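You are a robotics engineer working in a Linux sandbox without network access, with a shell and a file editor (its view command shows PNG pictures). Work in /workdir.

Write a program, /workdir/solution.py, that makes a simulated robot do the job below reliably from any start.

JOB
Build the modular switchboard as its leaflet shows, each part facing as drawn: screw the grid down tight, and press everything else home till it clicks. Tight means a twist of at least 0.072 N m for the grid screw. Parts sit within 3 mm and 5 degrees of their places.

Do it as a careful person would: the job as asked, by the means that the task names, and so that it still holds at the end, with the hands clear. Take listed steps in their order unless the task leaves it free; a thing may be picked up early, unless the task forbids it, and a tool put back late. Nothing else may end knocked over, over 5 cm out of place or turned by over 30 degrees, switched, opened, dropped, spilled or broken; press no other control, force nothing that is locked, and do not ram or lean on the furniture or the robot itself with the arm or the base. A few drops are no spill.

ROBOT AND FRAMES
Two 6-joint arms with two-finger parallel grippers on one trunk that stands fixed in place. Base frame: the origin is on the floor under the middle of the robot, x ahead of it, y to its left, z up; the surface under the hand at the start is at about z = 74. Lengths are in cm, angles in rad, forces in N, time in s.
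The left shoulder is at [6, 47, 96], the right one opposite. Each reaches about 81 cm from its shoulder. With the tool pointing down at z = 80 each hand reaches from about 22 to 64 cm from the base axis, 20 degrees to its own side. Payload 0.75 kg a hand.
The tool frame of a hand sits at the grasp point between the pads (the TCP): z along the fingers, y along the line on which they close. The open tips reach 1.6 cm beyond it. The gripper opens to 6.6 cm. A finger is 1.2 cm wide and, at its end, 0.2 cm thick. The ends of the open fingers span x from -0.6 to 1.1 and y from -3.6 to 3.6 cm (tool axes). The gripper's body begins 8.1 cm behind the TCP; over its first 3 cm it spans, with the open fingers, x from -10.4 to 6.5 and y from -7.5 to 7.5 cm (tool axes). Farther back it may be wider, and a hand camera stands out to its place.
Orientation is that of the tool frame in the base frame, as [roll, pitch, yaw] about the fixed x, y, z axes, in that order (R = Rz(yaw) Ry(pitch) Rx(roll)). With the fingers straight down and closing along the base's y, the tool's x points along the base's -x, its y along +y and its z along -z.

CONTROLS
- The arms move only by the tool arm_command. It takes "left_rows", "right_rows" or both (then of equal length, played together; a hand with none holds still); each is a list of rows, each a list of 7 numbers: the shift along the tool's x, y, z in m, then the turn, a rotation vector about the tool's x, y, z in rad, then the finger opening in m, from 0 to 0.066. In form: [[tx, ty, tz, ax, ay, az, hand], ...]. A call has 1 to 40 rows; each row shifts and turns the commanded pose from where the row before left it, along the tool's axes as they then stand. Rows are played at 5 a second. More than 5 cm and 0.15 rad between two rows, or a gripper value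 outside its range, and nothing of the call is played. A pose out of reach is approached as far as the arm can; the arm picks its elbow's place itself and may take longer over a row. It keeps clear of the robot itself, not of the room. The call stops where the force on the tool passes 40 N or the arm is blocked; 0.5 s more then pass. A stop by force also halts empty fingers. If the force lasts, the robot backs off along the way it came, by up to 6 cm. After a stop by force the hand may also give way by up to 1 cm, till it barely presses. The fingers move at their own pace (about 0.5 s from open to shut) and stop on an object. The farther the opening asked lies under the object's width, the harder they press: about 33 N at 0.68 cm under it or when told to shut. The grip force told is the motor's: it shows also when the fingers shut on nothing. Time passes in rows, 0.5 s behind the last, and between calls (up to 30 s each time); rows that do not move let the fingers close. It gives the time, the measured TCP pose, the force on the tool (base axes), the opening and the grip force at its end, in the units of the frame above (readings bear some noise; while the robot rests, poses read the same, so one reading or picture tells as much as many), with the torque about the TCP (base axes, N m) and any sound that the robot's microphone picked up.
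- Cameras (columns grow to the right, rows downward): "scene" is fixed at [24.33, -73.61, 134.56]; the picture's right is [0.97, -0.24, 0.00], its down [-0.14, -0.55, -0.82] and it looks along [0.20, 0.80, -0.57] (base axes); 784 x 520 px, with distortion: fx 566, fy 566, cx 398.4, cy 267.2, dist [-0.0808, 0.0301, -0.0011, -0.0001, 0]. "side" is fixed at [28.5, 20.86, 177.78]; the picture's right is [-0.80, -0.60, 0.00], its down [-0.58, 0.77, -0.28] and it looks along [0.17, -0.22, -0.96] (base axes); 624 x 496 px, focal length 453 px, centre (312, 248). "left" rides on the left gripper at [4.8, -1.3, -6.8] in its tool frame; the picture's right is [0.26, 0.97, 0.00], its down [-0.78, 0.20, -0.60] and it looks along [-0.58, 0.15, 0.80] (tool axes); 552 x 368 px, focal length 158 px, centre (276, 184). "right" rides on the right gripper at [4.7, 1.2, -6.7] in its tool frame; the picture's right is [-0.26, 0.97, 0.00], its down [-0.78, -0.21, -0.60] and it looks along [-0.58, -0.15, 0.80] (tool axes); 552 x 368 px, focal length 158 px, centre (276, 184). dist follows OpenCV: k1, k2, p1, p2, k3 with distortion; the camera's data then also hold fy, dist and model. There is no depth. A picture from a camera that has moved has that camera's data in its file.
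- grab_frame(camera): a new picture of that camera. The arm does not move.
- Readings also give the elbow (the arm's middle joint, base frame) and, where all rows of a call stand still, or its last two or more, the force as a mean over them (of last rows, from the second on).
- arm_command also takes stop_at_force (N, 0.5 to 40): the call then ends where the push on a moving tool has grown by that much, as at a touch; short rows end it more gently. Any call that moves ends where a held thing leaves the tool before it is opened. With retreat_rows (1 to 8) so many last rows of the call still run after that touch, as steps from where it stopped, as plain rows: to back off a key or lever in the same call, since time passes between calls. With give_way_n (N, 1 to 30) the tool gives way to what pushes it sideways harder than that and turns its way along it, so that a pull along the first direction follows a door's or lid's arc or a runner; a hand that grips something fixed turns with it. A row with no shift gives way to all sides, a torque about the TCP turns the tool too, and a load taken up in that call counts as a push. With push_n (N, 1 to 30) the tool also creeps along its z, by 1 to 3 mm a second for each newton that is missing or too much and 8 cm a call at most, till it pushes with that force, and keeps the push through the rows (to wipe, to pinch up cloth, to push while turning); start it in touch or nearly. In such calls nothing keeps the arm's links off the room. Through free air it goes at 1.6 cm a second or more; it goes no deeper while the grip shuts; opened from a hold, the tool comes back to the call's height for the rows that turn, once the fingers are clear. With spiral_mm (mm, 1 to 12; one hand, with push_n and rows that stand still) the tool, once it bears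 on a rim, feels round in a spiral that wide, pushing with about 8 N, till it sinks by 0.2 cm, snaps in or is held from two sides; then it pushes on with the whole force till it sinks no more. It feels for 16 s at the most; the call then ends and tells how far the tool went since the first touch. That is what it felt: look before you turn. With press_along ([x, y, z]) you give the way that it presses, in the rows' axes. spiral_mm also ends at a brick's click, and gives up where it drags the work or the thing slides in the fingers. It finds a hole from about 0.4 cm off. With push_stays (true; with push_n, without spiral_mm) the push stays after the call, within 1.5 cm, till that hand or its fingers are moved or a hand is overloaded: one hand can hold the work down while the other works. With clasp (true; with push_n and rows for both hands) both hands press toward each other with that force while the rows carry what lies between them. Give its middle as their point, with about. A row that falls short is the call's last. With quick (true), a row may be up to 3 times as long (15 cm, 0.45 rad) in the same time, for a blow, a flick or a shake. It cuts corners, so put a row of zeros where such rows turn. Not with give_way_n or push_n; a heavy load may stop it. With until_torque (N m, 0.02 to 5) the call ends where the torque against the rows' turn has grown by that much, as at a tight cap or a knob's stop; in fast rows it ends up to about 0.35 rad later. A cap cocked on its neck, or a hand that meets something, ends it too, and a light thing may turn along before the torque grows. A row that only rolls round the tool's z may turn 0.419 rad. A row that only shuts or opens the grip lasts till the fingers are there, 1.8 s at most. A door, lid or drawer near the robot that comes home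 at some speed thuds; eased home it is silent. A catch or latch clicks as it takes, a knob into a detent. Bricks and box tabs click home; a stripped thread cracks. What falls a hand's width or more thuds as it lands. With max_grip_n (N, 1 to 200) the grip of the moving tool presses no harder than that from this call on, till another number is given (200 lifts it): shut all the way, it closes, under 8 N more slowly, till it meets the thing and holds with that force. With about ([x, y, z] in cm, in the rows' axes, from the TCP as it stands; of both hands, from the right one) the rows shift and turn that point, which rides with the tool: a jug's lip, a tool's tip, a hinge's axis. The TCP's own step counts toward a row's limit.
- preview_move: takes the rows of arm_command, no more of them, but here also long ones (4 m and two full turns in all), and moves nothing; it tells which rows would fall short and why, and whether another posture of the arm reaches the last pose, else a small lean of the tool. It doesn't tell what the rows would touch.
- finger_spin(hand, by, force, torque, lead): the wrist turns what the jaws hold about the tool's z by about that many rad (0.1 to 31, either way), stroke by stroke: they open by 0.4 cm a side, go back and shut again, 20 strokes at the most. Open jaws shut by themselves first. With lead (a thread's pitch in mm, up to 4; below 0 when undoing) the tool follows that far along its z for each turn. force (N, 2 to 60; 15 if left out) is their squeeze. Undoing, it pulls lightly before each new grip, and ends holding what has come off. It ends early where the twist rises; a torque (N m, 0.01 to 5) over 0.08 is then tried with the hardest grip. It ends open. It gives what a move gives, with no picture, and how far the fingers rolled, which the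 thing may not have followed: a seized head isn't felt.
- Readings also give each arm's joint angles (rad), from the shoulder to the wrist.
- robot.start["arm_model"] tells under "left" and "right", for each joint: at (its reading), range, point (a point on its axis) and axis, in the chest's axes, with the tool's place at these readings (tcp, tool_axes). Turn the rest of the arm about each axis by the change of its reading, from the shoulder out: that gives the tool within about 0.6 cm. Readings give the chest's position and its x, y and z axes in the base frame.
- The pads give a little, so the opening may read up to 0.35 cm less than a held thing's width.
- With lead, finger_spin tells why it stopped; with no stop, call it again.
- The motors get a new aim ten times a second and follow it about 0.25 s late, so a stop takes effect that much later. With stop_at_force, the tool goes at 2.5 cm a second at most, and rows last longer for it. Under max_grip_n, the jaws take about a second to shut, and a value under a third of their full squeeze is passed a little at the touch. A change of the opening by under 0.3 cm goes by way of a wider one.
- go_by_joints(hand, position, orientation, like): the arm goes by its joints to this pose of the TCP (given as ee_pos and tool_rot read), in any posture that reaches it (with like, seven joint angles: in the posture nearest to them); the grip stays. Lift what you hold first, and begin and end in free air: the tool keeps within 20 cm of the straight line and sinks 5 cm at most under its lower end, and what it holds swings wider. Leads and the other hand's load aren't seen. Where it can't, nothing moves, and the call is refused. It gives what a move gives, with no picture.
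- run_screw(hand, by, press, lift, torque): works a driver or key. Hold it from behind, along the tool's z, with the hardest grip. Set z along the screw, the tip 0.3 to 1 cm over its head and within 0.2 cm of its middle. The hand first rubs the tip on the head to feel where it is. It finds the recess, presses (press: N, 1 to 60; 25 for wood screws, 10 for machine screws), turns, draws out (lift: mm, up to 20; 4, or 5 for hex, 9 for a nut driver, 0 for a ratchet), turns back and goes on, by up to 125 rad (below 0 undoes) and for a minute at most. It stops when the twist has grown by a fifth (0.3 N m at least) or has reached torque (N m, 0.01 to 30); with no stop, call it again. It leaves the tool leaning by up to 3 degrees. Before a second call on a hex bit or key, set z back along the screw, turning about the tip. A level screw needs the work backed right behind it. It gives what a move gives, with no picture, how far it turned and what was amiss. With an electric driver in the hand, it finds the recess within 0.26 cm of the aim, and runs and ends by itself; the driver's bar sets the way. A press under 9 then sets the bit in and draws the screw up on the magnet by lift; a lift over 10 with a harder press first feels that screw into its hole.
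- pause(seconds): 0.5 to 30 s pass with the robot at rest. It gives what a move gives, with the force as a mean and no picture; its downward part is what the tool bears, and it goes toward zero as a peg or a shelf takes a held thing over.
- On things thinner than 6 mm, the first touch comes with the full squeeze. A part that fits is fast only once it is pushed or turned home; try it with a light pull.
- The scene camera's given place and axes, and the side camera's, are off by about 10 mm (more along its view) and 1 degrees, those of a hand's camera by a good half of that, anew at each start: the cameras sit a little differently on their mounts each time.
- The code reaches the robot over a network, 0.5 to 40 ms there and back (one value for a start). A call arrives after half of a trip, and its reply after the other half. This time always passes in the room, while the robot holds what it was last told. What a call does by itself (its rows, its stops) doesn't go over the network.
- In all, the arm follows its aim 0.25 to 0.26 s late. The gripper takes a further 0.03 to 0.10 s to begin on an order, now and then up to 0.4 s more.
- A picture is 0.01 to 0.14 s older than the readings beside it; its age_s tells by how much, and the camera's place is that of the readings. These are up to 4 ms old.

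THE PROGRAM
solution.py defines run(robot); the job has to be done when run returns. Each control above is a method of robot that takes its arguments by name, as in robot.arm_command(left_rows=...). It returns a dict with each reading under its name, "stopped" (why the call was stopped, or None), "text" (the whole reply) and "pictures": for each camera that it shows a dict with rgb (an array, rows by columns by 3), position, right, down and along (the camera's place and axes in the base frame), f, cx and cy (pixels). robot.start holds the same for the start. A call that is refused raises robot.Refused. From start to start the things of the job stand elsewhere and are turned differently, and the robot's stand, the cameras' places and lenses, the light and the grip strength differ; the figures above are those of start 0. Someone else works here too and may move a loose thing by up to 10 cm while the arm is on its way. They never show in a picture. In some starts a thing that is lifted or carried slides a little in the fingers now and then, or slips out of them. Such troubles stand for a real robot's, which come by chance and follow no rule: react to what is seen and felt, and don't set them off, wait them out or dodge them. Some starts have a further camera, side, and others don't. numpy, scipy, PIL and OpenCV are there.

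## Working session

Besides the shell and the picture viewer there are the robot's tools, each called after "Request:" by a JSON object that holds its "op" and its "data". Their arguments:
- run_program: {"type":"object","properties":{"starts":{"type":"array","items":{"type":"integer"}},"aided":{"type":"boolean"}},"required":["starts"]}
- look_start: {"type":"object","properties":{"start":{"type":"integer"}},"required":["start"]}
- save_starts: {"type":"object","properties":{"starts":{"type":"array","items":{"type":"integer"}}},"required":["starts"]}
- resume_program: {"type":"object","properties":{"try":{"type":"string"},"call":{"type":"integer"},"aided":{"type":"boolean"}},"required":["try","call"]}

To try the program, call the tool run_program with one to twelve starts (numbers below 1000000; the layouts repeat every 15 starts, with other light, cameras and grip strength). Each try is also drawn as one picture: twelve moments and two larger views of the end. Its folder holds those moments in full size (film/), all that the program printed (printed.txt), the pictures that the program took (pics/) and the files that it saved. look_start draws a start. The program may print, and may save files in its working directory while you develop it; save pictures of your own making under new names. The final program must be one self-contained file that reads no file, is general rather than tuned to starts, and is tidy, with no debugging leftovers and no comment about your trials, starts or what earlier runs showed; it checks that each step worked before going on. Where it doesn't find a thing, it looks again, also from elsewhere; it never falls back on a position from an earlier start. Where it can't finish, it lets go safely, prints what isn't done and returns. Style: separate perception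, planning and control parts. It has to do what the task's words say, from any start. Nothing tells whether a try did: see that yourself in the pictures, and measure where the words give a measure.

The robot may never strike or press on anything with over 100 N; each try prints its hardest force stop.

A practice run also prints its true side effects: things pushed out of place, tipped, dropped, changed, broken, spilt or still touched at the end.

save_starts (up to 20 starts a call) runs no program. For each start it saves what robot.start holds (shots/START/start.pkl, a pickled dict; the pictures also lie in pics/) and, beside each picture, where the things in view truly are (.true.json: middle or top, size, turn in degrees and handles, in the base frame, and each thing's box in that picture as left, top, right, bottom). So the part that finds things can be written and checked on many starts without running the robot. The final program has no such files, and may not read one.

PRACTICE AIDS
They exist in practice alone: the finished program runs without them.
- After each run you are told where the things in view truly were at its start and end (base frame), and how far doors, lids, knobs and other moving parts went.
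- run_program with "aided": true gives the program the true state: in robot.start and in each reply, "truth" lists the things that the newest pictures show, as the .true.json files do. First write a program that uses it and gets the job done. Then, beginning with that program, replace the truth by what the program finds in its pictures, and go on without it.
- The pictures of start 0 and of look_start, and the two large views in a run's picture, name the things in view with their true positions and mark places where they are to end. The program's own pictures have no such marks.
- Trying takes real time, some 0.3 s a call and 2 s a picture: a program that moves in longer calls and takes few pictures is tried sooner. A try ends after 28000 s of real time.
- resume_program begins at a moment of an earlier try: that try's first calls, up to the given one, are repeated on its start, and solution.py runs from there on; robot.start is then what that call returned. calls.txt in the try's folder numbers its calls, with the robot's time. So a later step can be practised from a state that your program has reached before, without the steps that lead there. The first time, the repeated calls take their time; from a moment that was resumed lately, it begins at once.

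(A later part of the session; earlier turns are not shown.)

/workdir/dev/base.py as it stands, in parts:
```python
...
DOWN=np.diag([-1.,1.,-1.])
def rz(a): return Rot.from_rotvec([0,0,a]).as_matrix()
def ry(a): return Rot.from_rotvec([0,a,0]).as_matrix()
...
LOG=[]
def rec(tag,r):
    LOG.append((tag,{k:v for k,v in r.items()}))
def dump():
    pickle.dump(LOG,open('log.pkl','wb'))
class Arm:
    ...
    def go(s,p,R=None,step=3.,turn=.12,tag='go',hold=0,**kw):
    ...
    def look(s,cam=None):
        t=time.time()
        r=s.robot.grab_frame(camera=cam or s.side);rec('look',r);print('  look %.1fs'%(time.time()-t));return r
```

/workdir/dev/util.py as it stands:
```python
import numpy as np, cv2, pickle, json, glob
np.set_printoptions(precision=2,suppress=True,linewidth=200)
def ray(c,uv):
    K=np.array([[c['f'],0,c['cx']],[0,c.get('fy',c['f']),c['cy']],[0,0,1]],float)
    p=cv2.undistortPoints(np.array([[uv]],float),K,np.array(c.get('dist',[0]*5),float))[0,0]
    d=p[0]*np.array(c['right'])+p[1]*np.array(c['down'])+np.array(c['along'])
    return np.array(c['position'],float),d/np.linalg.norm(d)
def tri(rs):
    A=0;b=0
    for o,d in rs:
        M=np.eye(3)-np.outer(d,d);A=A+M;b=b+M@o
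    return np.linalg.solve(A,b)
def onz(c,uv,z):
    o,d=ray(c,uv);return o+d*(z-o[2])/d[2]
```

```bash
cd /workdir; ls -R runs/003_start0 | head -80; head -c 7000 runs/003_start0/printed.txt; head -20 runs/003_start0/calls.txt | cut -c1-300
```

```text
runs/003_start0:
calls.txt
film
film.png
log.pkl
pics
printed.txt
solution.py

runs/003_start0/film:
00_0s.png
01_6s.png
02_6s.png
03_11s.png
04_17s.png
05_23s.png
06_23s.png
07_29s.png
08_35s.png
09_39s.png
10_39s.png
11_39s.png

runs/003_start0/pics:
000_left.json
000_left.png
000_right.json
000_right.png
000_scene.json
000_scene.png
000_side.json
000_side.png
004_right.json
004_right.png
007_left.json
007_left.png
009_left.json
009_left.png
011_left.json
011_left.png
013_left.json
013_left.png
016_left.json
016_left.png
018_left.json
018_left.png
020_left.json
020_left.png
022_left.json
022_left.png
025_left.json
025_left.png
028_left.json
028_left.png
031_left.json
031_left.png
033_left.json
033_left.png
037_right.json
037_right.png
039_right.json
039_right.png
041_right.json
041_right.png
043_right.json
043_right.png
046_right.json
046_right.png
048_scene.json
048_scene.png
049_side.json
049_side.png
/workdir/runs/003_start0 ['.link', 'solution.py', 'printed.txt', 'pics']
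right go t 1.8 cmd [ 36. -35. 103.] err [ 0.15 -0.02 -0.11] [0.02 0.69 0.09] F [4.7 3.3 1.8] w 6.59 q [ 0.38 -0.1   0.    1.79  0.01  1.46  0.37] None [] 0.7s
clock: 1.8
left_ee_pos: [28.02, 7.02, 106.22]
left_tool_rot: [3.129, -0.005, 3.138]
left_contact_force: [1.4, -3.7, 1.5]
left_ft_torque: [0.12, 0.07, 0.02]
left_width: 6.59
left_grip_force: 0.1
left_joint angles: [1.068, 0.363, 0.0, 1.065, 0.0, 1.728, 1.063]
left_elbow: [13.81, 32.79, 121.9]
right_ee_pos: [36.15, -35.02, 102.89]
right_tool_rot: [-3.142, -0.012, -3.14]
right_contact_force: [4.7, 3.3, 1.8]
right_ft_torque: [-0.1, 0.15, -0.01]
right_width: 6.59
right_grip_force: 0.2
right_joint angles: [0.375, -0.101, 0.0, 1.792, 0.005, 1.463, 0.374]
right_elbow: [8.71, -45.88, 126.41]
right joints allow a turn about the tool's z of: [2.618, -3.316]
chest position: [0.0, -0.01, 95.98]
chest axes: [[1.0, 0.0, 0.0], [0.0, 1.0, 0.0], [0.0, 0.0, 1.0]]
dict_keys(['stopped', 'text', 'clock', 'left_ee_pos', 'left_tool_rot', 'left_contact_force', 'left_ft_torque', 'left_width', 'left_grip_force', 'left_joint angles', 'left_elbow', 'right_ee_pos', 'right_tool_rot', 'right_contact_force', 'right_ft_torque', 'right_width', 'right_grip_force', 'right_joint angles', 'right_elbow', "right joints allow a turn about the tool's z of", 'chest position', 'chest axes', 'truth', 'pictures'])
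right go t 2.5 cmd [ 36. -35. 103.] err [ 0.12 -0.03 -0.14] [0.02 0.69 0.09] F [6.  2.9 2.3] w 6.59 q [ 0.38 -0.1   0.    1.79  0.01  1.46  0.37] None [] 0.3s
right go t 3.2 cmd [ 36. -35. 103.] err [ 0.11 -0.03 -0.14] [0.02 0.69 0.09] F [5.  1.7 1.9] w 6.59 q [ 0.38 -0.1   0.    1.79  0.01  1.46  0.37] None [] 0.3s
  look 0.5s
taken dict_keys(['stopped', 'text', 'taken', 'truth', 'pictures'])
left go t 6.3 cmd [ 64.  16. 106.] err [-0.2   0.35 -0.27] [-0.27  1.05  0.56] F [-4.9  3.4  0.2] w 6.59 q [ 0.57  0.48  0.    1.21 -0.59  0.52  0.45] None [] 1.6s
  look 1.0s
left go t 7.6 cmd [ 64.   4. 106.] err [-0.17 -0.19  0.17] [-0.36  0.37 -0.25] F [-7.6  7.6 -1.9] w 6.59 q [ 0.76  0.9   0.    0.46 -0.56  0.88  0.4 ] None [] 0.7s
  look 0.5s
left go t 8.5 cmd [ 64.  -9. 106.] err [ 0.   12.26 -0.01] [-0.3   0.39  0.09] F [-2.7  3.2  1. ] w 6.59 q [ 0.76  1.    0.    0.26 -0.54  0.97  0.35] None [] 0.5s
  look 0.4s
left go t 9.8 cmd [63. -9. 97.] err [ 0.02 12.17 -1.9 ] [0.59 1.59 0.31] F [ 8.2 -8.7 -1.9] w 6.59 q [ 0.78  0.89  0.    0.83 -0.81  0.64  0.74] None [] 0.7s
  look 0.4s
left go t 11.3 cmd [63.  4. 97.] err [ 0.17 12.14 -1.48] [0.11 1.48 0.39] F [ 6.  -4.9 -1.4] w 6.59 q [ 0.58  0.57  0.    1.42 -1.07  0.33  0.97] None [] 0.8s
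  look 0.8s
left go t 12.7 cmd [63. 16. 97.] err [ 0.24 12.17 -1.31] [-0.32  1.48  0.31] F [ 5.9 -2.2 -3.5] w 6.59 q [ 0.34  0.41  0.    1.69 -1.3   0.08  1.1 ] None [] 1.0s
  look 0.5s
left go t 14.0 cmd [62. 16. 90.] err [ 0.12 12.14  0.42] [-1.22  0.28  0.15] F [1. 1. 1.] w 6.59 q [ 0.35  0.48  0.    1.8  -2.72  0.2   2.54] None [] 0.8s
  look 0.5s
left go t 15.3 cmd [62.  4. 90.] err [-0.37 11.88 -0.08] [-0.39  0.48 -0.62] F [-4.2  2.4  2.3] w 6.59 q [ 0.6   0.62  0.    1.54 -1.7   0.29  1.63] None [] 0.7s
  look 0.4s
left go t 16.9 cmd [62. -9. 90.] err [-0.28 11.99 -0.01] [-0.23  0.41 -0.32] F [-5.9  6.   1.5] w 6.59 q [ 0.79  0.9   0.    1.   -1.08  0.52  1.05] None [] 0.8s
  look 0.9s
left go t 19.4 cmd [ 50.  15. 100.] err [ 0.03 12.34 -1.37] [0.2  1.32 0.09] F [ 1.6 -0.4 -2.2] w 6.59 q [0.42 0.46 0.   1.16 0.01 1.54 0.42] None [] 1.1s
left go t 21.1 cmd [46. 29. 92.] err [-0.05 11.97 -0.68] [-0.64  1.53  0.32] F [ 6.5 -0.5 -0.5] w 6.59 q [ 0.14  0.26  0.    1.73  0.02  1.18 -0.12] None [] 0.8s
  look 0.5s
left go t 22.8 cmd [60. 29. 92.] err [-0.14 11.97 -0.25] [-0.95  0.37  0.14] F [-7.9  0.7 -1.8] w 6.59 q [ 0.1   0.73  0.    0.93  0.02  1.49 -0.15] None [] 1.0s
  look 0.8s
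left go t 25.0 cmd [52.  8. 94.] err [-0.21 12.01 -0.14] [-0.7   0.6  -0.32] F [-6.9  4.2 -1.5] w 6.59 q [0.53 0.67 0.   0.97 0.01 1.51 0.26] None [] 1.2s
  look 0.5s
left go t 27.7 cmd [ 36.  35. 103.] err [ 0.26 12.19 -0.37] [-0.89  0.52 -0.09] F [4.7 0.4 0.9] w 6.59 q [-0.02 -0.17  0.    1.88  0.02  1.45 -0.02] None [] 1.2s
right go t 29.4 cmd [ 45. -32.  88.] err [-0.48  0.04  0.11] [0.26 0.49 0.2 ] F [-5.3 -1.1  0.2] w 6.59 q [0.37 0.32 0.   1.75 0.01 1.07 0.1 ] None [] 0.7s
  look 0.9s
right go t 30.7 cmd [ 45. -20.  88.] err [-0.21  0.03  0.15] [0.45 0.   0.26] F [-5.8 -3.8  0.3] w 6.59 q [0.61 0.5  0.   1.47 0.01 1.18 0.34] None [] 0.8s
  look 0.5s
right go t 32.5 cmd [ 58. -32.  88.] err [-0.17 -0.09 -0.04] [ 0.2   0.05 -0.31] F [-8.3 -2.8 -0.8] w 6.59 q [0.28 0.74 0.   1.04 0.01 1.36 0.02] None [] 1.2s
  look 0.6s
right go t 33.8 cmd [ 58. -20.  88.] err [-0.18  0.27  0.03] [0.28 0.19 0.43] F [-10.7  -5.4  -0.8] w 6.59 q [0.48 1.01 0.   0.52 0.01 1.61 0.21] None [] 1.1s
  look 0.6s
right go t 35.3 cmd [50. -6. 90.] err [ 2.38 -4.5  -0.67] [0.06 0.13 0.32] F [-5.6 -4.1 -0.1] w 6.59 q [0.67 1.11 0.   0.28 0.   1.75 0.4 ] None [] 1.0s
  look 0.8s
right go t 39.0 cmd [ 36. -45. 103.] err [ 2.75 -4.71 -1.08] [0.61 0.4  0.2 ] F [ 6.4 -0.1  0. ] w 6.59 q [-0.09 -0.09  0.    1.81  0.01  1.43 -0.09] None [] 2.0s
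  look 0.9s
  look 0.5s
1 1.8 s arm_command
2 2.5 s arm_command
3 3.2 s arm_command
4 3.2 s grab_frame
5 6.3 s arm_command
6 6.3 s grab_frame
7 7.6 s arm_command
8 7.6 s grab_frame
9 8.5 s arm_command
10 8.5 s grab_frame
11 9.8 s arm_command
12 9.8 s grab_frame
13 11.3 s arm_command
14 11.3 s grab_frame
15 12.7 s arm_command
16 12.7 s grab_frame
17 14.0 s arm_command
18 14.0 s grab_frame
19 15.3 s arm_command
20 15.3 s grab_frame
```

View /workdir/runs/003_start0/film.png

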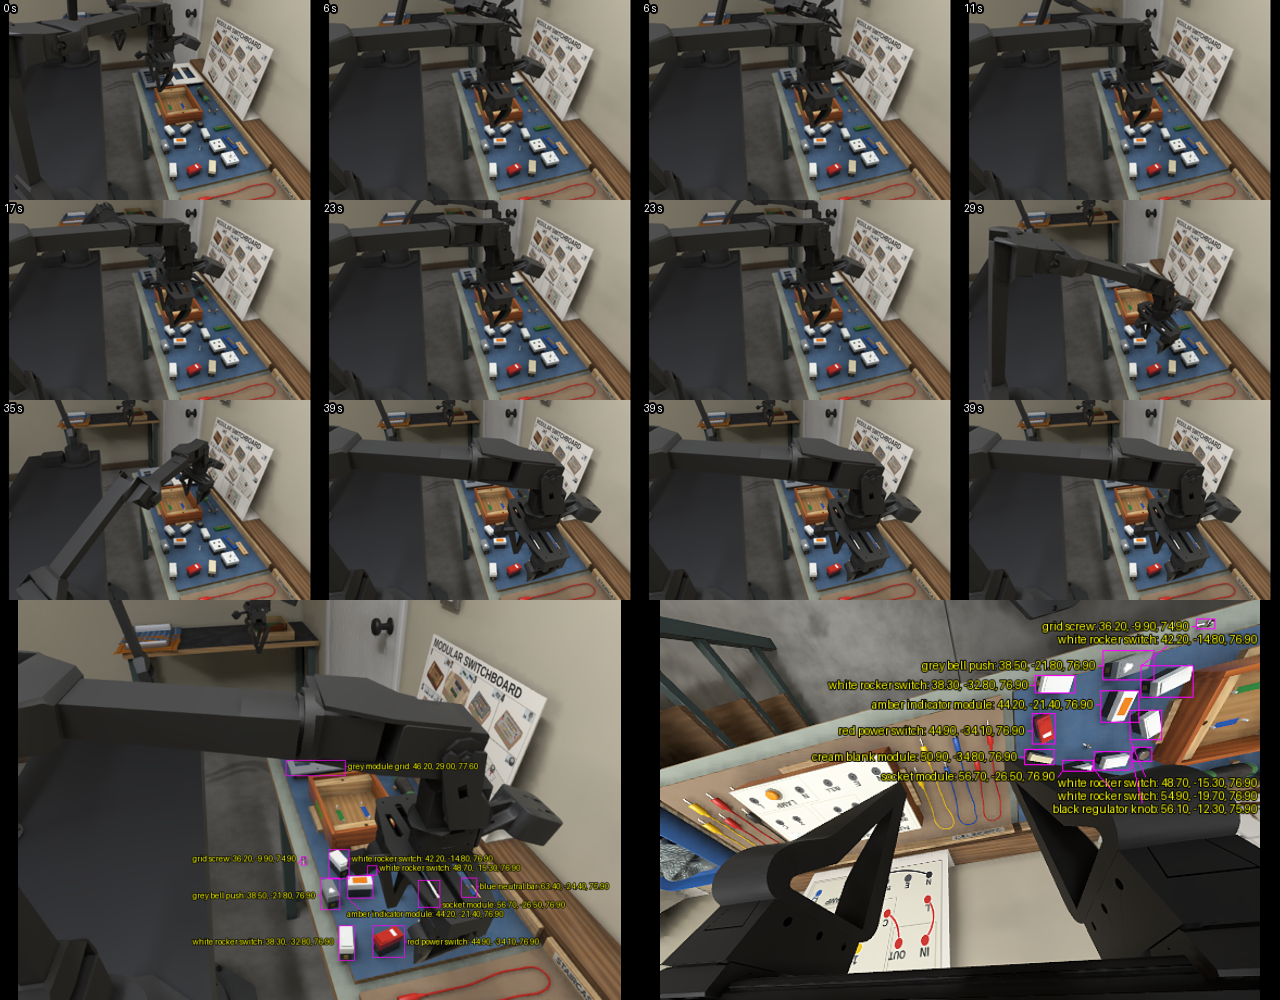

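```bash
cd /workdir; cat > dev/mont.py <<'EOF'
import sys
from PIL import Image, ImageDraw
def mont(files,out,cols=2,scale=1.0,rot=False,crop=None):
    ims=[]
    for f in files:
        im=Image.open(f).convert('RGB') if isinstance(f,str) else Image.fromarray(f)
        if crop: im=im.crop(crop)
        if rot: im=im.rotate(180)
        im=im.resize((int(im.width*scale),int(im.height*scale)),Image.LANCZOS)
        if isinstance(f,str): ImageDraw.Draw(im).text((2,2),f.split('/')[-1],fill=(255,255,0))
        ims.append(im)
    w=max(i.width for i in ims);h=max(i.height for i in ims)
    W=Image.new('RGB',(w*cols,h*((len(ims)+cols-1)//cols)))
    for i,im in enumerate(ims): W.paste(im,((i%cols)*w,(i//cols)*h))
    W.save(out)
if __name__=='__main__':
    import argparse
    a=argparse.ArgumentParser();a.add_argument('f',nargs='+');a.add_argument('-o',default='v/m.png');a.add_argument('-c',type=int,default=2);a.add_argument('-s',type=float,default=1);a.add_argument('-r',action='store_true');a.add_argument('-k',type=int,nargs=4)
    a=a.parse_args();mont(a.f,a.o,a.c,a.s,a.r,a.k)
EOF
python3 dev/mont.py runs/003_start0/pics/0{07,09,13,16,22,25}_left.png -r -s 1.5
```

```text
(no output)
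```

View /workdir/v/m.png

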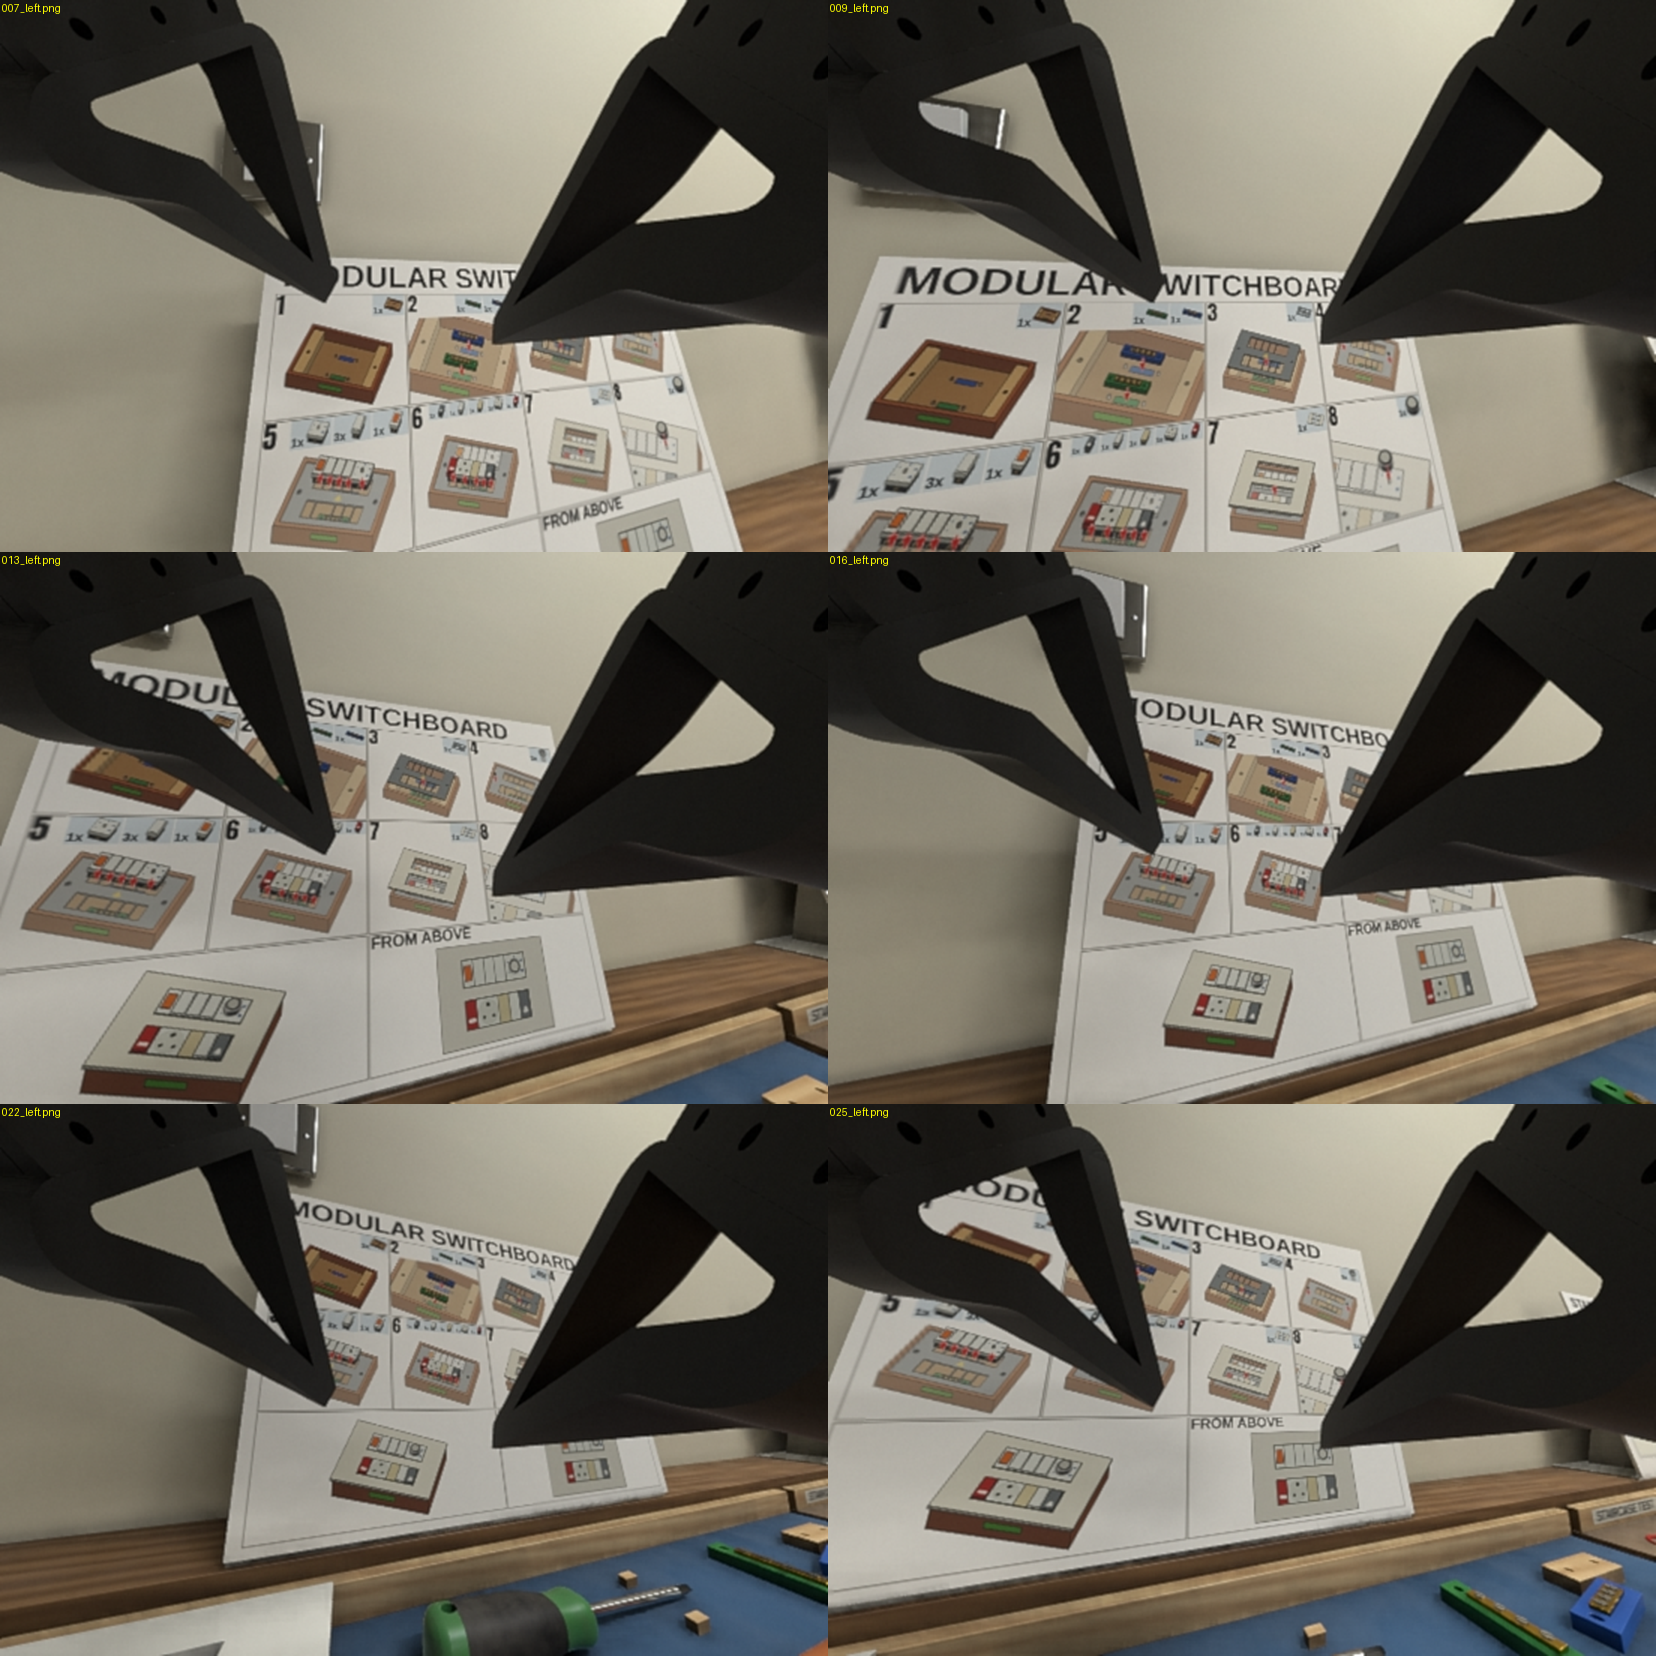

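```bash
cd /workdir; python3 dev/mont.py runs/003_start0/pics/0{31,33}_left.png runs/003_start0/pics/0{39,41,43,46}_right.png -r -s 1.5
```

```text
(no output)
```

View /workdir/v/m.png

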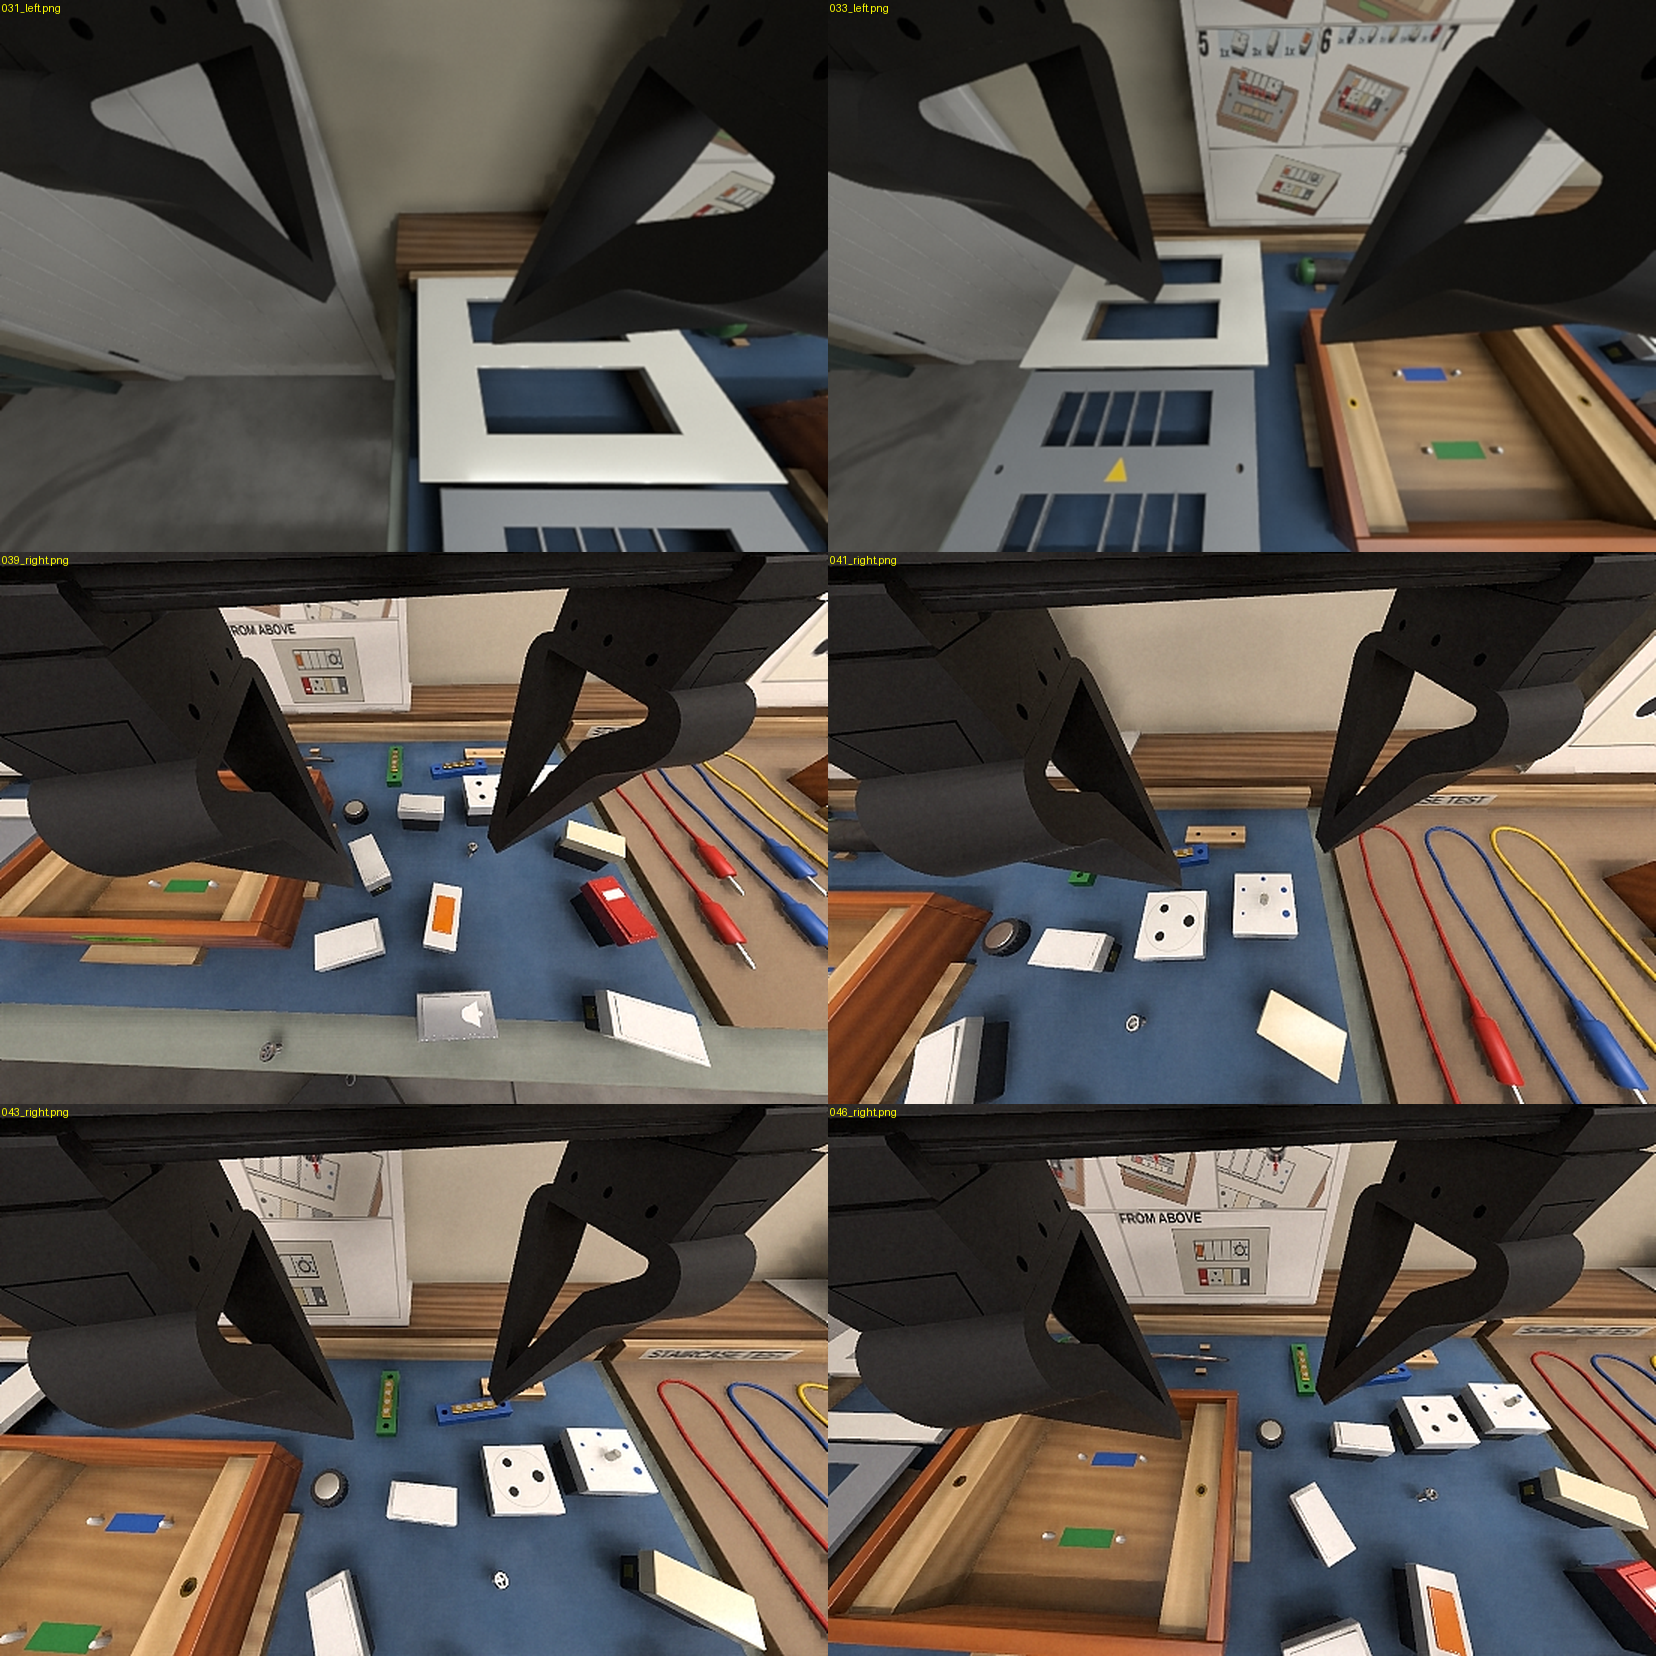

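```bash
cd /workdir; cat >> dev/util.py <<'EOF'
from scipy.spatial.transform import Rotation as Rot
from scipy.optimize import least_squares
import itertools
SG=np.array(list(itertools.product([-.5,.5],repeat=3)))
def camR(c): 
    M=np.array([c['right'],c['down'],c['along']],float).T
    u,_,v=np.linalg.svd(M);return u@v
def corners(t):
    return np.array(t['centre'])+(SG*np.array(t['size']))@Rot.from_euler('z',t['yaw'],degrees=True).as_matrix().T
def truecam(c,things,freef=False):
    R0=camR(c);p0=np.array(c['position'],float)
    th=[t for t in things if 'box' in t and t.get('tilt',0)==0]
    C=np.array([corners(t) for t in th]);B=np.array([t['box'] for t in th],float)
    H,W=368,552
    ok=(B>0)&(B<[W,H,W,H])
    ok&=(((C-p0)@R0)[...,2].min(1)>1)[:,None]
    def res(x):
        R=Rot.from_rotvec(x[3:6]).as_matrix()@R0
        P=(C-p0-x[:3])@R;uv=P[...,:2]/P[...,2:]*(c['f']+(x[6] if freef else 0))+[c['cx'],c['cy']]
        return (np.hstack([uv.min(1),uv.max(1)])-B)[ok]
    s=least_squares(res,np.zeros(7 if freef else 6),loss='soft_l1');s=least_squares(res,s.x,loss='cauchy',f_scale=.7)
    return p0+s.x[:3],Rot.from_rotvec(s.x[3:6]).as_matrix()@R0,s
EOF
python3 -c "
from dev.util import *
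L=pickle.load(open('runs/003_start0/log.pkl','rb'))
last=None
for tag,r in L:
    if tag!='look': last=r;continue
    n,c=list(r['pictures'].items())[0]
    if n not in('left','right'):continue
    tr=r['truth']
    if last is L[3][1]: print(type(tr),tr[:2] if isinstance(tr,list) else tr.keys())
    if sum('box' in t for t in tr)<4: continue
    p,R,s=truecam(c,tr)
    T=Rot.from_euler('xyz',last[n+'_tool_rot']).as_matrix()
    print(n,np.array(last[n+'_joint angles']),'dp',s.x[:3],'drot',np.degrees(s.x[3:6]),len(s.fun),np.median(abs(s.fun)).round(2))
for st in range(20):
    d=pickle.load(open(f'shots/{st}/start.pkl','rb'))
    for n in ('left','right'):
        tr=json.load(open(f'shots/{st}/pics/000_{n}.true.json'))['things']
        if sum('box' in t for t in tr)<5: continue
        p,R,s=truecam(d['pictures'][n],tr,True)
        print(st,n,'dp',s.x[:3],'drot',np.degrees(s.x[3:6]),s.x[6:],len(s.fun),np.median(abs(s.fun)).round(2))
"
```

```text
<class 'list'> [{'name': 'grey module grid', 'centre': [46.2, 29.0, 77.6], 'size': [20.5, 14.0, 0.5], 'yaw': -90.0, 'tilt': 0, 'foot_top_z': [77.4, 77.9]}, {'name': 'blue neutral bar', 'centre': [63.4, -24.4, 75.9], 'size': [7.0, 1.8, 1.5], 'yaw': 100.0, 'tilt': 0, 'foot_top_z': [75.2, 76.6]}]
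0 left dp [-1.22 -1.37  0.74] drot [ 0.9  -1.33  0.53] [6.39] 32 0.61
0 right dp [-1.14  0.76  0.4 ] drot [ 0.15 -0.15  1.97] [-4.73] 54 0.54
1 left dp [-1.76 -0.86  0.69] drot [-0.42 -3.23  0.14] [6.22] 49 0.81
1 right dp [-0.27 -0.17  0.28] drot [-1.34 -0.15  0.29] [-0.82] 53 0.31
2 left dp [-2.09 -0.87  1.12] drot [-1.33 -1.87  0.23] [5.99] 47 1.01
2 right dp [0.08 0.38 0.19] drot [ 1.99  1.68 -2.31] [2.69] 52 0.67
3 left dp [-0.51 -1.15 -1.06] drot [ 2.97 -2.79  0.82] [0.31] 45 0.93
3 right dp [ 0.08  0.14 -0.23] drot [ 1.16 -0.31 -3.73] [1.34] 53 0.62
4 left dp [ 0.1  -0.18 -0.06] drot [ 3.53 -0.55 -1.06] [5.77] 41 0.49
4 right dp [-0.16 -0.4   0.29] drot [-2.   -1.16 -1.67] [3.86] 50 0.46
5 left dp [-0.64  0.39 -0.64] drot [ 1.81 -2.5  -4.65] [-1.17] 51 0.73
5 right dp [-0.07 -1.23  0.25] drot [2.84 1.65 4.44] [-0.08] 51 0.69
6 left dp [-1.09 -0.26  0.59] drot [ 1.13 -3.99 -2.41] [4.47] 40 0.55
6 right dp [ 0.43 -0.11 -0.25] drot [ 0.67  1.31 -2.37] [0.23] 61 0.5
7 left dp [-0.5  -0.05 -0.78] drot [ 5.69 -4.45 -3.43] [-0.74] 37 0.6
7 right dp [-0.25  0.85  0.49] drot [-1.23  0.48 -2.65] [-0.99] 58 0.54
8 left dp [-1.64 -0.18  0.81] drot [-2.12 -0.74  1.81] [9.94] 37 1.41
8 right dp [-1.29 -0.    0.17] drot [ 0.18 -0.59 -0.52] [1.29] 54 0.73
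9 left dp [-0.75 -1.5  -0.39] drot [ 2.18 -2.37  3.87] [2.59] 33 0.56
9 right dp [ 1.08 -0.49 -0.98] drot [-2.32 -1.65 -0.47] [-2.98] 54 0.76
10 left dp [-0.51 -1.01 -1.6 ] drot [ 2.   -2.84  2.88] [1.67] 47 0.87
10 right dp [ 0.68  0.77 -0.51] drot [ 0.5  -0.77 -2.65] [-4.34] 48 0.49
11 left dp [-1.6  -0.63  0.66] drot [-0.53 -0.35  2.76] [5.9] 46 1.32
12 left dp [-0.27 -0.17 -0.29] drot [-0.84 -1.72  1.25] [6.15] 51 0.67
12 right dp [ 0.17  0.75 -0.12] drot [-0.93 -0.2   0.37] [-2.59] 57 0.71
13 left dp [ 0.41 -0.53 -0.26] drot [ 1.02  1.04 -0.68] [7.4] 35 0.41
13 right dp [-0.79  0.32 -0.41] drot [-1.49 -3.9   7.57] [-0.88] 58 0.51
14 left dp [-2.71 -1.29  3.61] drot [-1.15  0.25 -5.13] [14.73] 28 0.69
14 right dp [ 0.41 -0.52  0.13] drot [1.32 3.78 2.45] [-2.94] 52 0.57
15 left dp [-3.61 -0.98  1.88] drot [ 1.05 -3.55  0.32] [12.66] 42 1.45
15 right dp [ 1.48 -0.81 -1.32] drot [0.64 1.68 0.32] [-13.15] 58 0.56
16 left dp [-3.13 -0.84  1.22] drot [-0.84 -3.09  0.16] [8.6] 55 0.81
16 right dp [-4.02  1.15  2.14] drot [-2.68 -1.91  0.21] [16.59] 58 0.7
17 left dp [-1.83 -1.02  1.79] drot [-1.39  0.64  0.32] [7.32] 52 0.5
17 right dp [ 0.37 -0.08 -0.09] drot [ 2.42  2.02 -2.64] [-0.74] 56 0.65
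18 left dp [-0.44 -1.12 -0.41] drot [ 2.02 -3.21  1.02] [2.54] 49 1.11
18 right dp [-0.08  0.72 -0.17] drot [ 1.1   0.63 -4.09] [4.39] 54 0.83
19 left dp [ 0.13 -0.15 -0.49] drot [ 3.74  0.19 -1.28] [10.48] 43 0.71
19 right dp [0.11 1.14 0.41] drot [-1.48 -1.28 -2.02] [-0.02] 61 0.73
```

```bash
cd /workdir; python3 -c "
from dev.util import *
L=pickle.load(open('runs/003_start0/log.pkl','rb'))
for tag,r in L[-5:-2]:
    print(tag,r['text'][:200],r.get('taken'),r['truth'][:3], {k:{a:b for a,b in v.items() if a!='rgb'} for k,v in r['pictures'].items()})
"; ls pics; ls -la runs/003_start0/.link; python3 dev/mont.py shots/{1,2,3,4,5,6}/pics/000_{left,right}.png -r -c 3
```

```text
go clock: 35.3
left_ee_pos: [36.08, 47.17, 102.59]
left_tool_rot: [-3.124, -0.011, 3.14]
left_contact_force: [3.7, -0.2, 1.0]
left_ft_torque: [0.05, -0.06, 0.03]
left_width: 6.59
left_grip_force: 0.1
lef None [{'name': 'grey module grid', 'centre': [46.2, 29.0, 77.6], 'size': [20.5, 14.0, 0.5], 'yaw': -90.0, 'tilt': 0, 'foot_top_z': [77.4, 77.9]}, {'name': 'blue neutral bar', 'centre': [63.4, -24.4, 75.9], 'size': [7.0, 1.8, 1.5], 'yaw': 100.0, 'tilt': 0, 'foot_top_z': [75.2, 76.6]}, {'name': 'green earth bar', 'centre': [64.2, -16.2, 75.9], 'size': [7.0, 1.8, 1.5], 'yaw': 2.0, 'tilt': 0, 'foot_top_z': [75.2, 76.6]}] {}
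look taken  [{'name': 'grey module grid', 'centre': [46.2, 29.0, 77.6], 'size': [20.5, 14.0, 0.5], 'yaw': -90.0, 'tilt': 0, 'foot_top_z': [77.4, 77.9]}, {'name': 'blue neutral bar', 'centre': [63.4, -24.4, 75.9], 'size': [7.0, 1.8, 1.5], 'yaw': 100.0, 'tilt': 0, 'foot_top_z': [75.2, 76.6]}, {'name': 'green earth bar', 'centre': [64.2, -16.2, 75.9], 'size': [7.0, 1.8, 1.5], 'yaw': 2.0, 'tilt': 0, 'foot_top_z': [75.2, 76.6]}] {'right': {'position': array([ 47.68, -10.47,  95.92]), 'right': array([-0.01,  1.  ,  0.  ]), 'down': array([0.8, 0. , 0.6]), 'along': array([ 0.6 ,  0.01, -0.8 ]), 'f': 157.9, 'cx': 276.0, 'cy': 184.0, 'age_s': 0.013}}
go clock: 39.0
left_ee_pos: [36.05, 47.17, 102.59]
left_tool_rot: [-3.124, -0.011, 3.14]
left_contact_force: [2.1, 0.1, -0.5]
left_ft_torque: [0.0, -0.05, 0.02]
left_width: 6.59
left_grip_force: 0.0
left None [{'name': 'grey module grid', 'centre': [46.2, 29.0, 77.6], 'size': [20.5, 14.0, 0.5], 'yaw': -90.0, 'tilt': 0, 'foot_top_z': [77.4, 77.9]}, {'name': 'blue neutral bar', 'centre': [63.4, -24.4, 75.9], 'size': [7.0, 1.8, 1.5], 'yaw': 100.0, 'tilt': 0, 'foot_top_z': [75.2, 76.6]}, {'name': 'green earth bar', 'centre': [64.2, -16.2, 75.9], 'size': [7.0, 1.8, 1.5], 'yaw': 2.0, 'tilt': 0, 'foot_top_z': [75.2, 76.6]}] {}ls: cannot access 'runs/003_start0/.link': No such file or directory
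```

View /workdir/v/m.png

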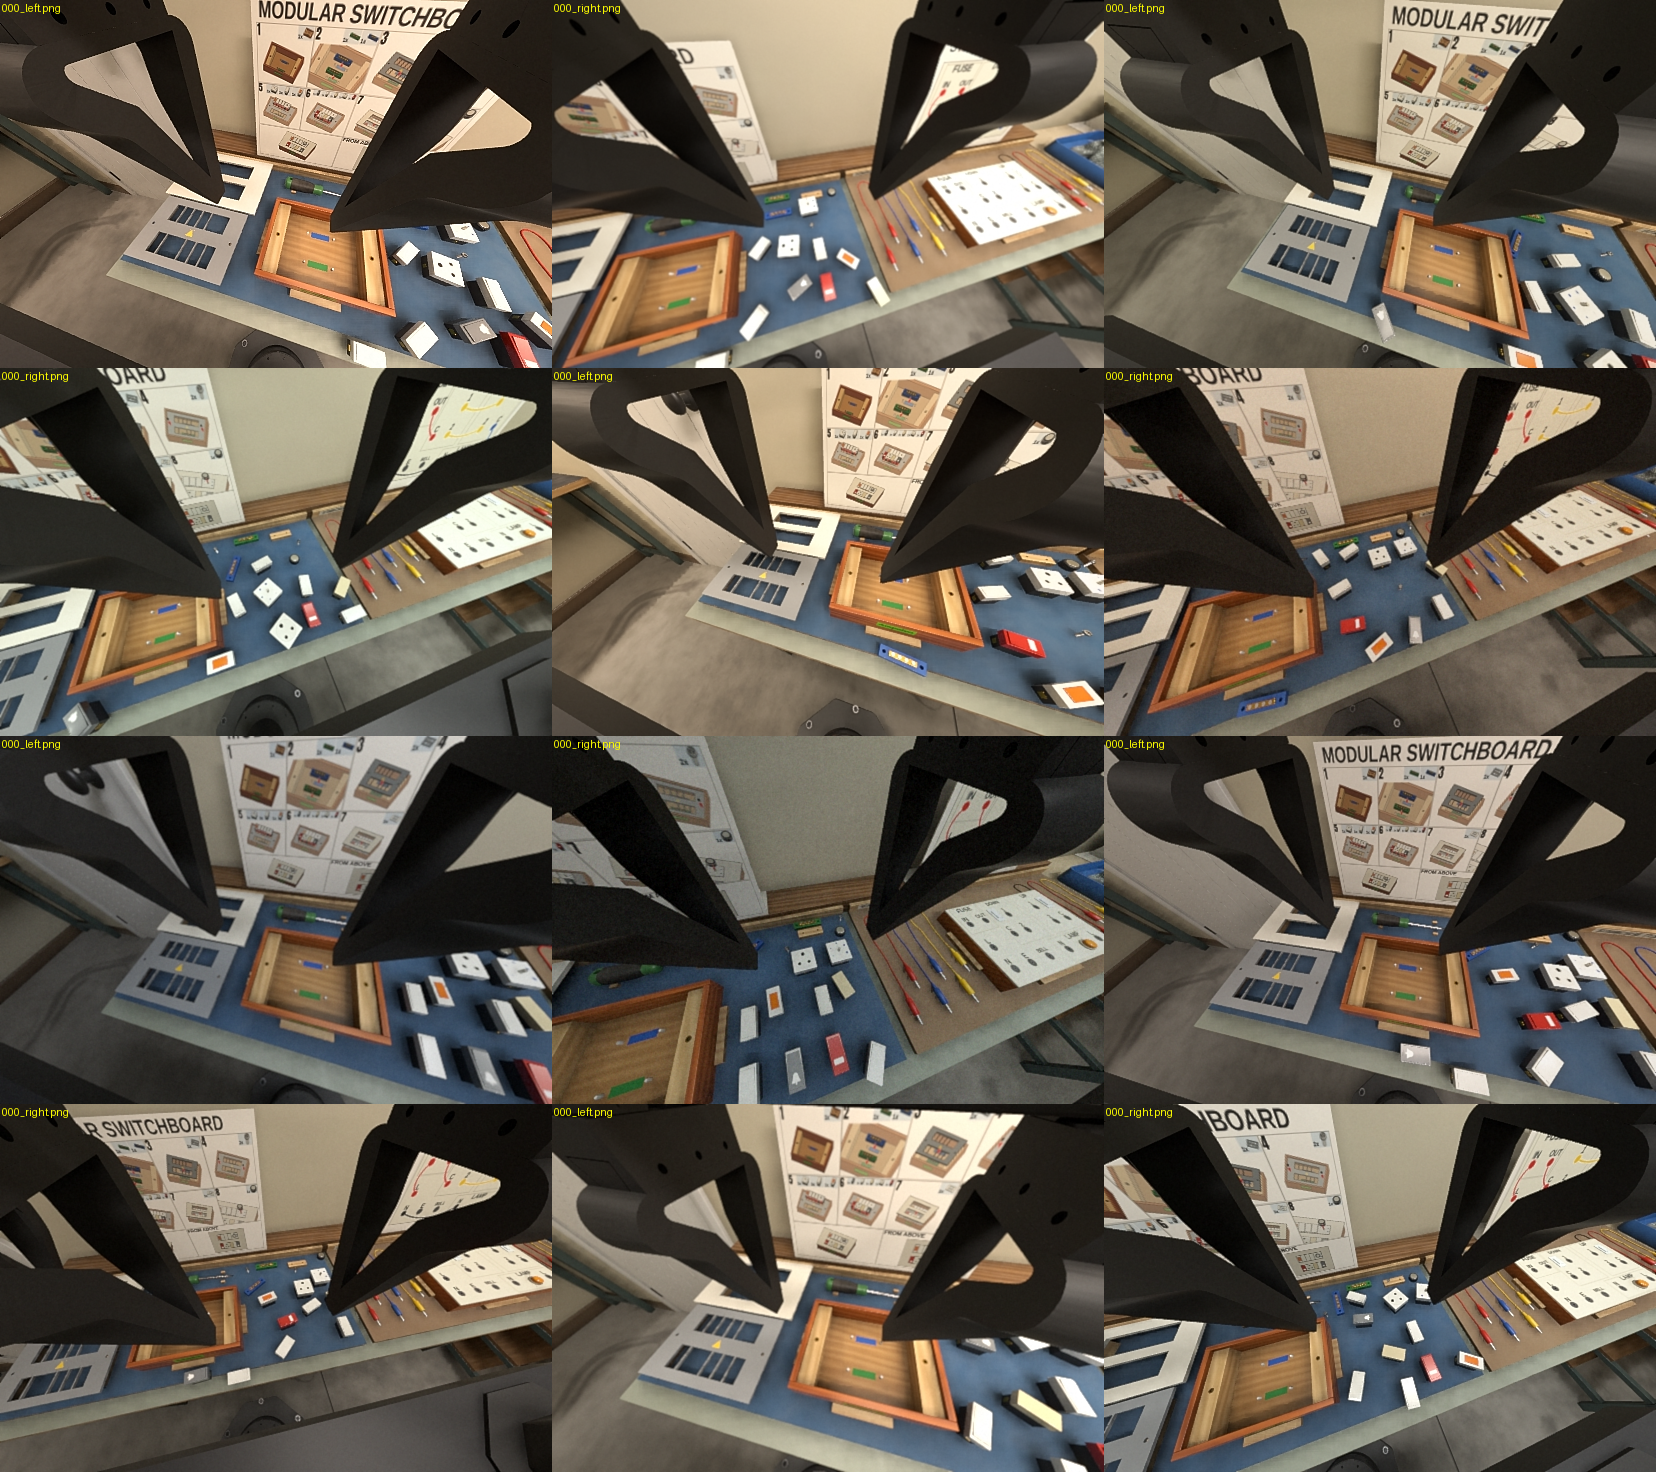

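```bash
cd /workdir; cat >> dev/base.py <<'EOF'
UP=np.hypot(5.955,30.);UPA=np.arctan2(5.955,30.);FORE=30.;HAND=19.97
LO=np.array([-3.05,-1.81,.035,-3.05,-1.83,-3.05]);HI=np.array([3.05,1.22,3.1,3.05,2.199,3.05])
def fk(side,q):
    s=1 if side=='right' else -1
    R=rz(s*q[0])@ry(q[1]);p=np.array([6,-47*s,96.])+R@[5.955,0,30]
    R=R@ry(q[2]);p=p+R[:,2]*FORE
    R=R@rz(s*q[3])@ry(q[4])@rz(s*q[5])
    return p+R[:,2]*HAND,R
def ik(side,p,R):
    s=1 if side=='right' else -1
    w=np.array(p)-R[:,2]*HAND-[6,-47*s,96.]
    h=np.arctan2(w[1],w[0]);d=np.linalg.norm(w)
    c=(d*d-UP*UP-FORE*FORE)/(2*UP*FORE)
    if c>=1: return None
    b=np.arccos(c);a=np.arctan2(np.hypot(w[0],w[1]),w[2])-np.arctan2(FORE*np.sin(b),UP+FORE*np.cos(b))
    M=(rz(h)@ry(a+b)).T@R
    return np.array([s*h,a-UPA,b+UPA,s*np.arctan2(M[1,2],M[0,2]),np.arccos(M[2,2]),s*np.arctan2(M[2,1],-M[2,0])])
def ok(side,p,R):
    q=ik(side,p,R);return q is not None and (q>LO+.03).all() and (q<HI-.03).all() and q[2]>.35
CAM={'left':np.array([4.75,-1.27,-6.75]),'right':np.array([4.75,1.27,-6.75])}
def view(A,tgt,dist,R,ang=15,**kw):
    """camera at dist from tgt, tgt seen ang degrees off the tool's z towards the fingers"""
    c=CAM[A.side];u=-np.array([c[0],c[1],0])/np.hypot(c[0],c[1]);d=u*np.sin(np.radians(ang))+np.array([0,0,np.cos(np.radians(ang))])
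    p=np.array(tgt)-R@(c+d*dist)
    if not ok(A.side,p,R): print('unreachable',tgt,p);return
    A.go(p,R,**kw);A.look()
def q6(A): return np.delete(A.q,2)
EOF
cat dev/base.py > solution.py; cat >> solution.py <<'EOF'
def run(robot):
    L=Arm(robot,'left');R=Arm(robot,'right')
    rec('start',robot.start)
    for A in (L,R): print(fk(A.side,q6(A))[0],A.p,ik(A.side,A.p,A.R),A.q)
    g=[t for t in robot.start['truth'] if 'module grid' in t['name']][0]['centre'];B=np.array([g[0]+4,g[1]-27,0])
    r=robot.preview_move(right_rows=[[0,0,0,0,0,0,.066]]);print(r['text'],r.keys())
    r=robot.preview_move(right_rows=[[-.5,0,0,0,0,0,.066]]);print(r['text'],r.keys())
    for A,s in ((L,1),(R,-1)):
        A.go([45,40*s,115],ry(-1.1)@DOWN)
        for w in (6.6,5,3.5,2,0.8,0,6.6):
            A.open=w;A.go(A.cp,hold=2,tag='finger');A.look()
    def lf(y,z): return B+[20+(z-81)/28.5*4.8,y,z]
    for A,s,pts in ((R,-1,[(-15,100),(-5,100),(-5,92),(-15,92),(-11,85),(-9,83),(-9,87)]),(L,1,[(16,100),(6,100),(6,92),(16,92),(12,85)])):
        A.open=6.6
        for y,z in pts:
            for d in (12,): view(A,lf(y,z),d,rz(-s*.15)@ry(-np.radians(62 if z>90 else 50))@DOWN@rz(s*.26),ang=22)
        A.go([45,40*s,105],DOWN)
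    A=R;A.go([50,-15,90],DOWN)
    q0=ik('right',A.cp,A.cR)
    for j in range(6):
        st=[.004,.008,.008,.02,.02,.02][j]
        for k in [1,2,3,4,5,4,3,2,1,0,-1,-2,-1,0]:
            q=q0.copy();q[j]+=k*st
            A.go(*fk('right',q),tag='j%d'%j);LOG[-1][1]['qc']=q
    dump()
EOF
```

```text
(no output)
```

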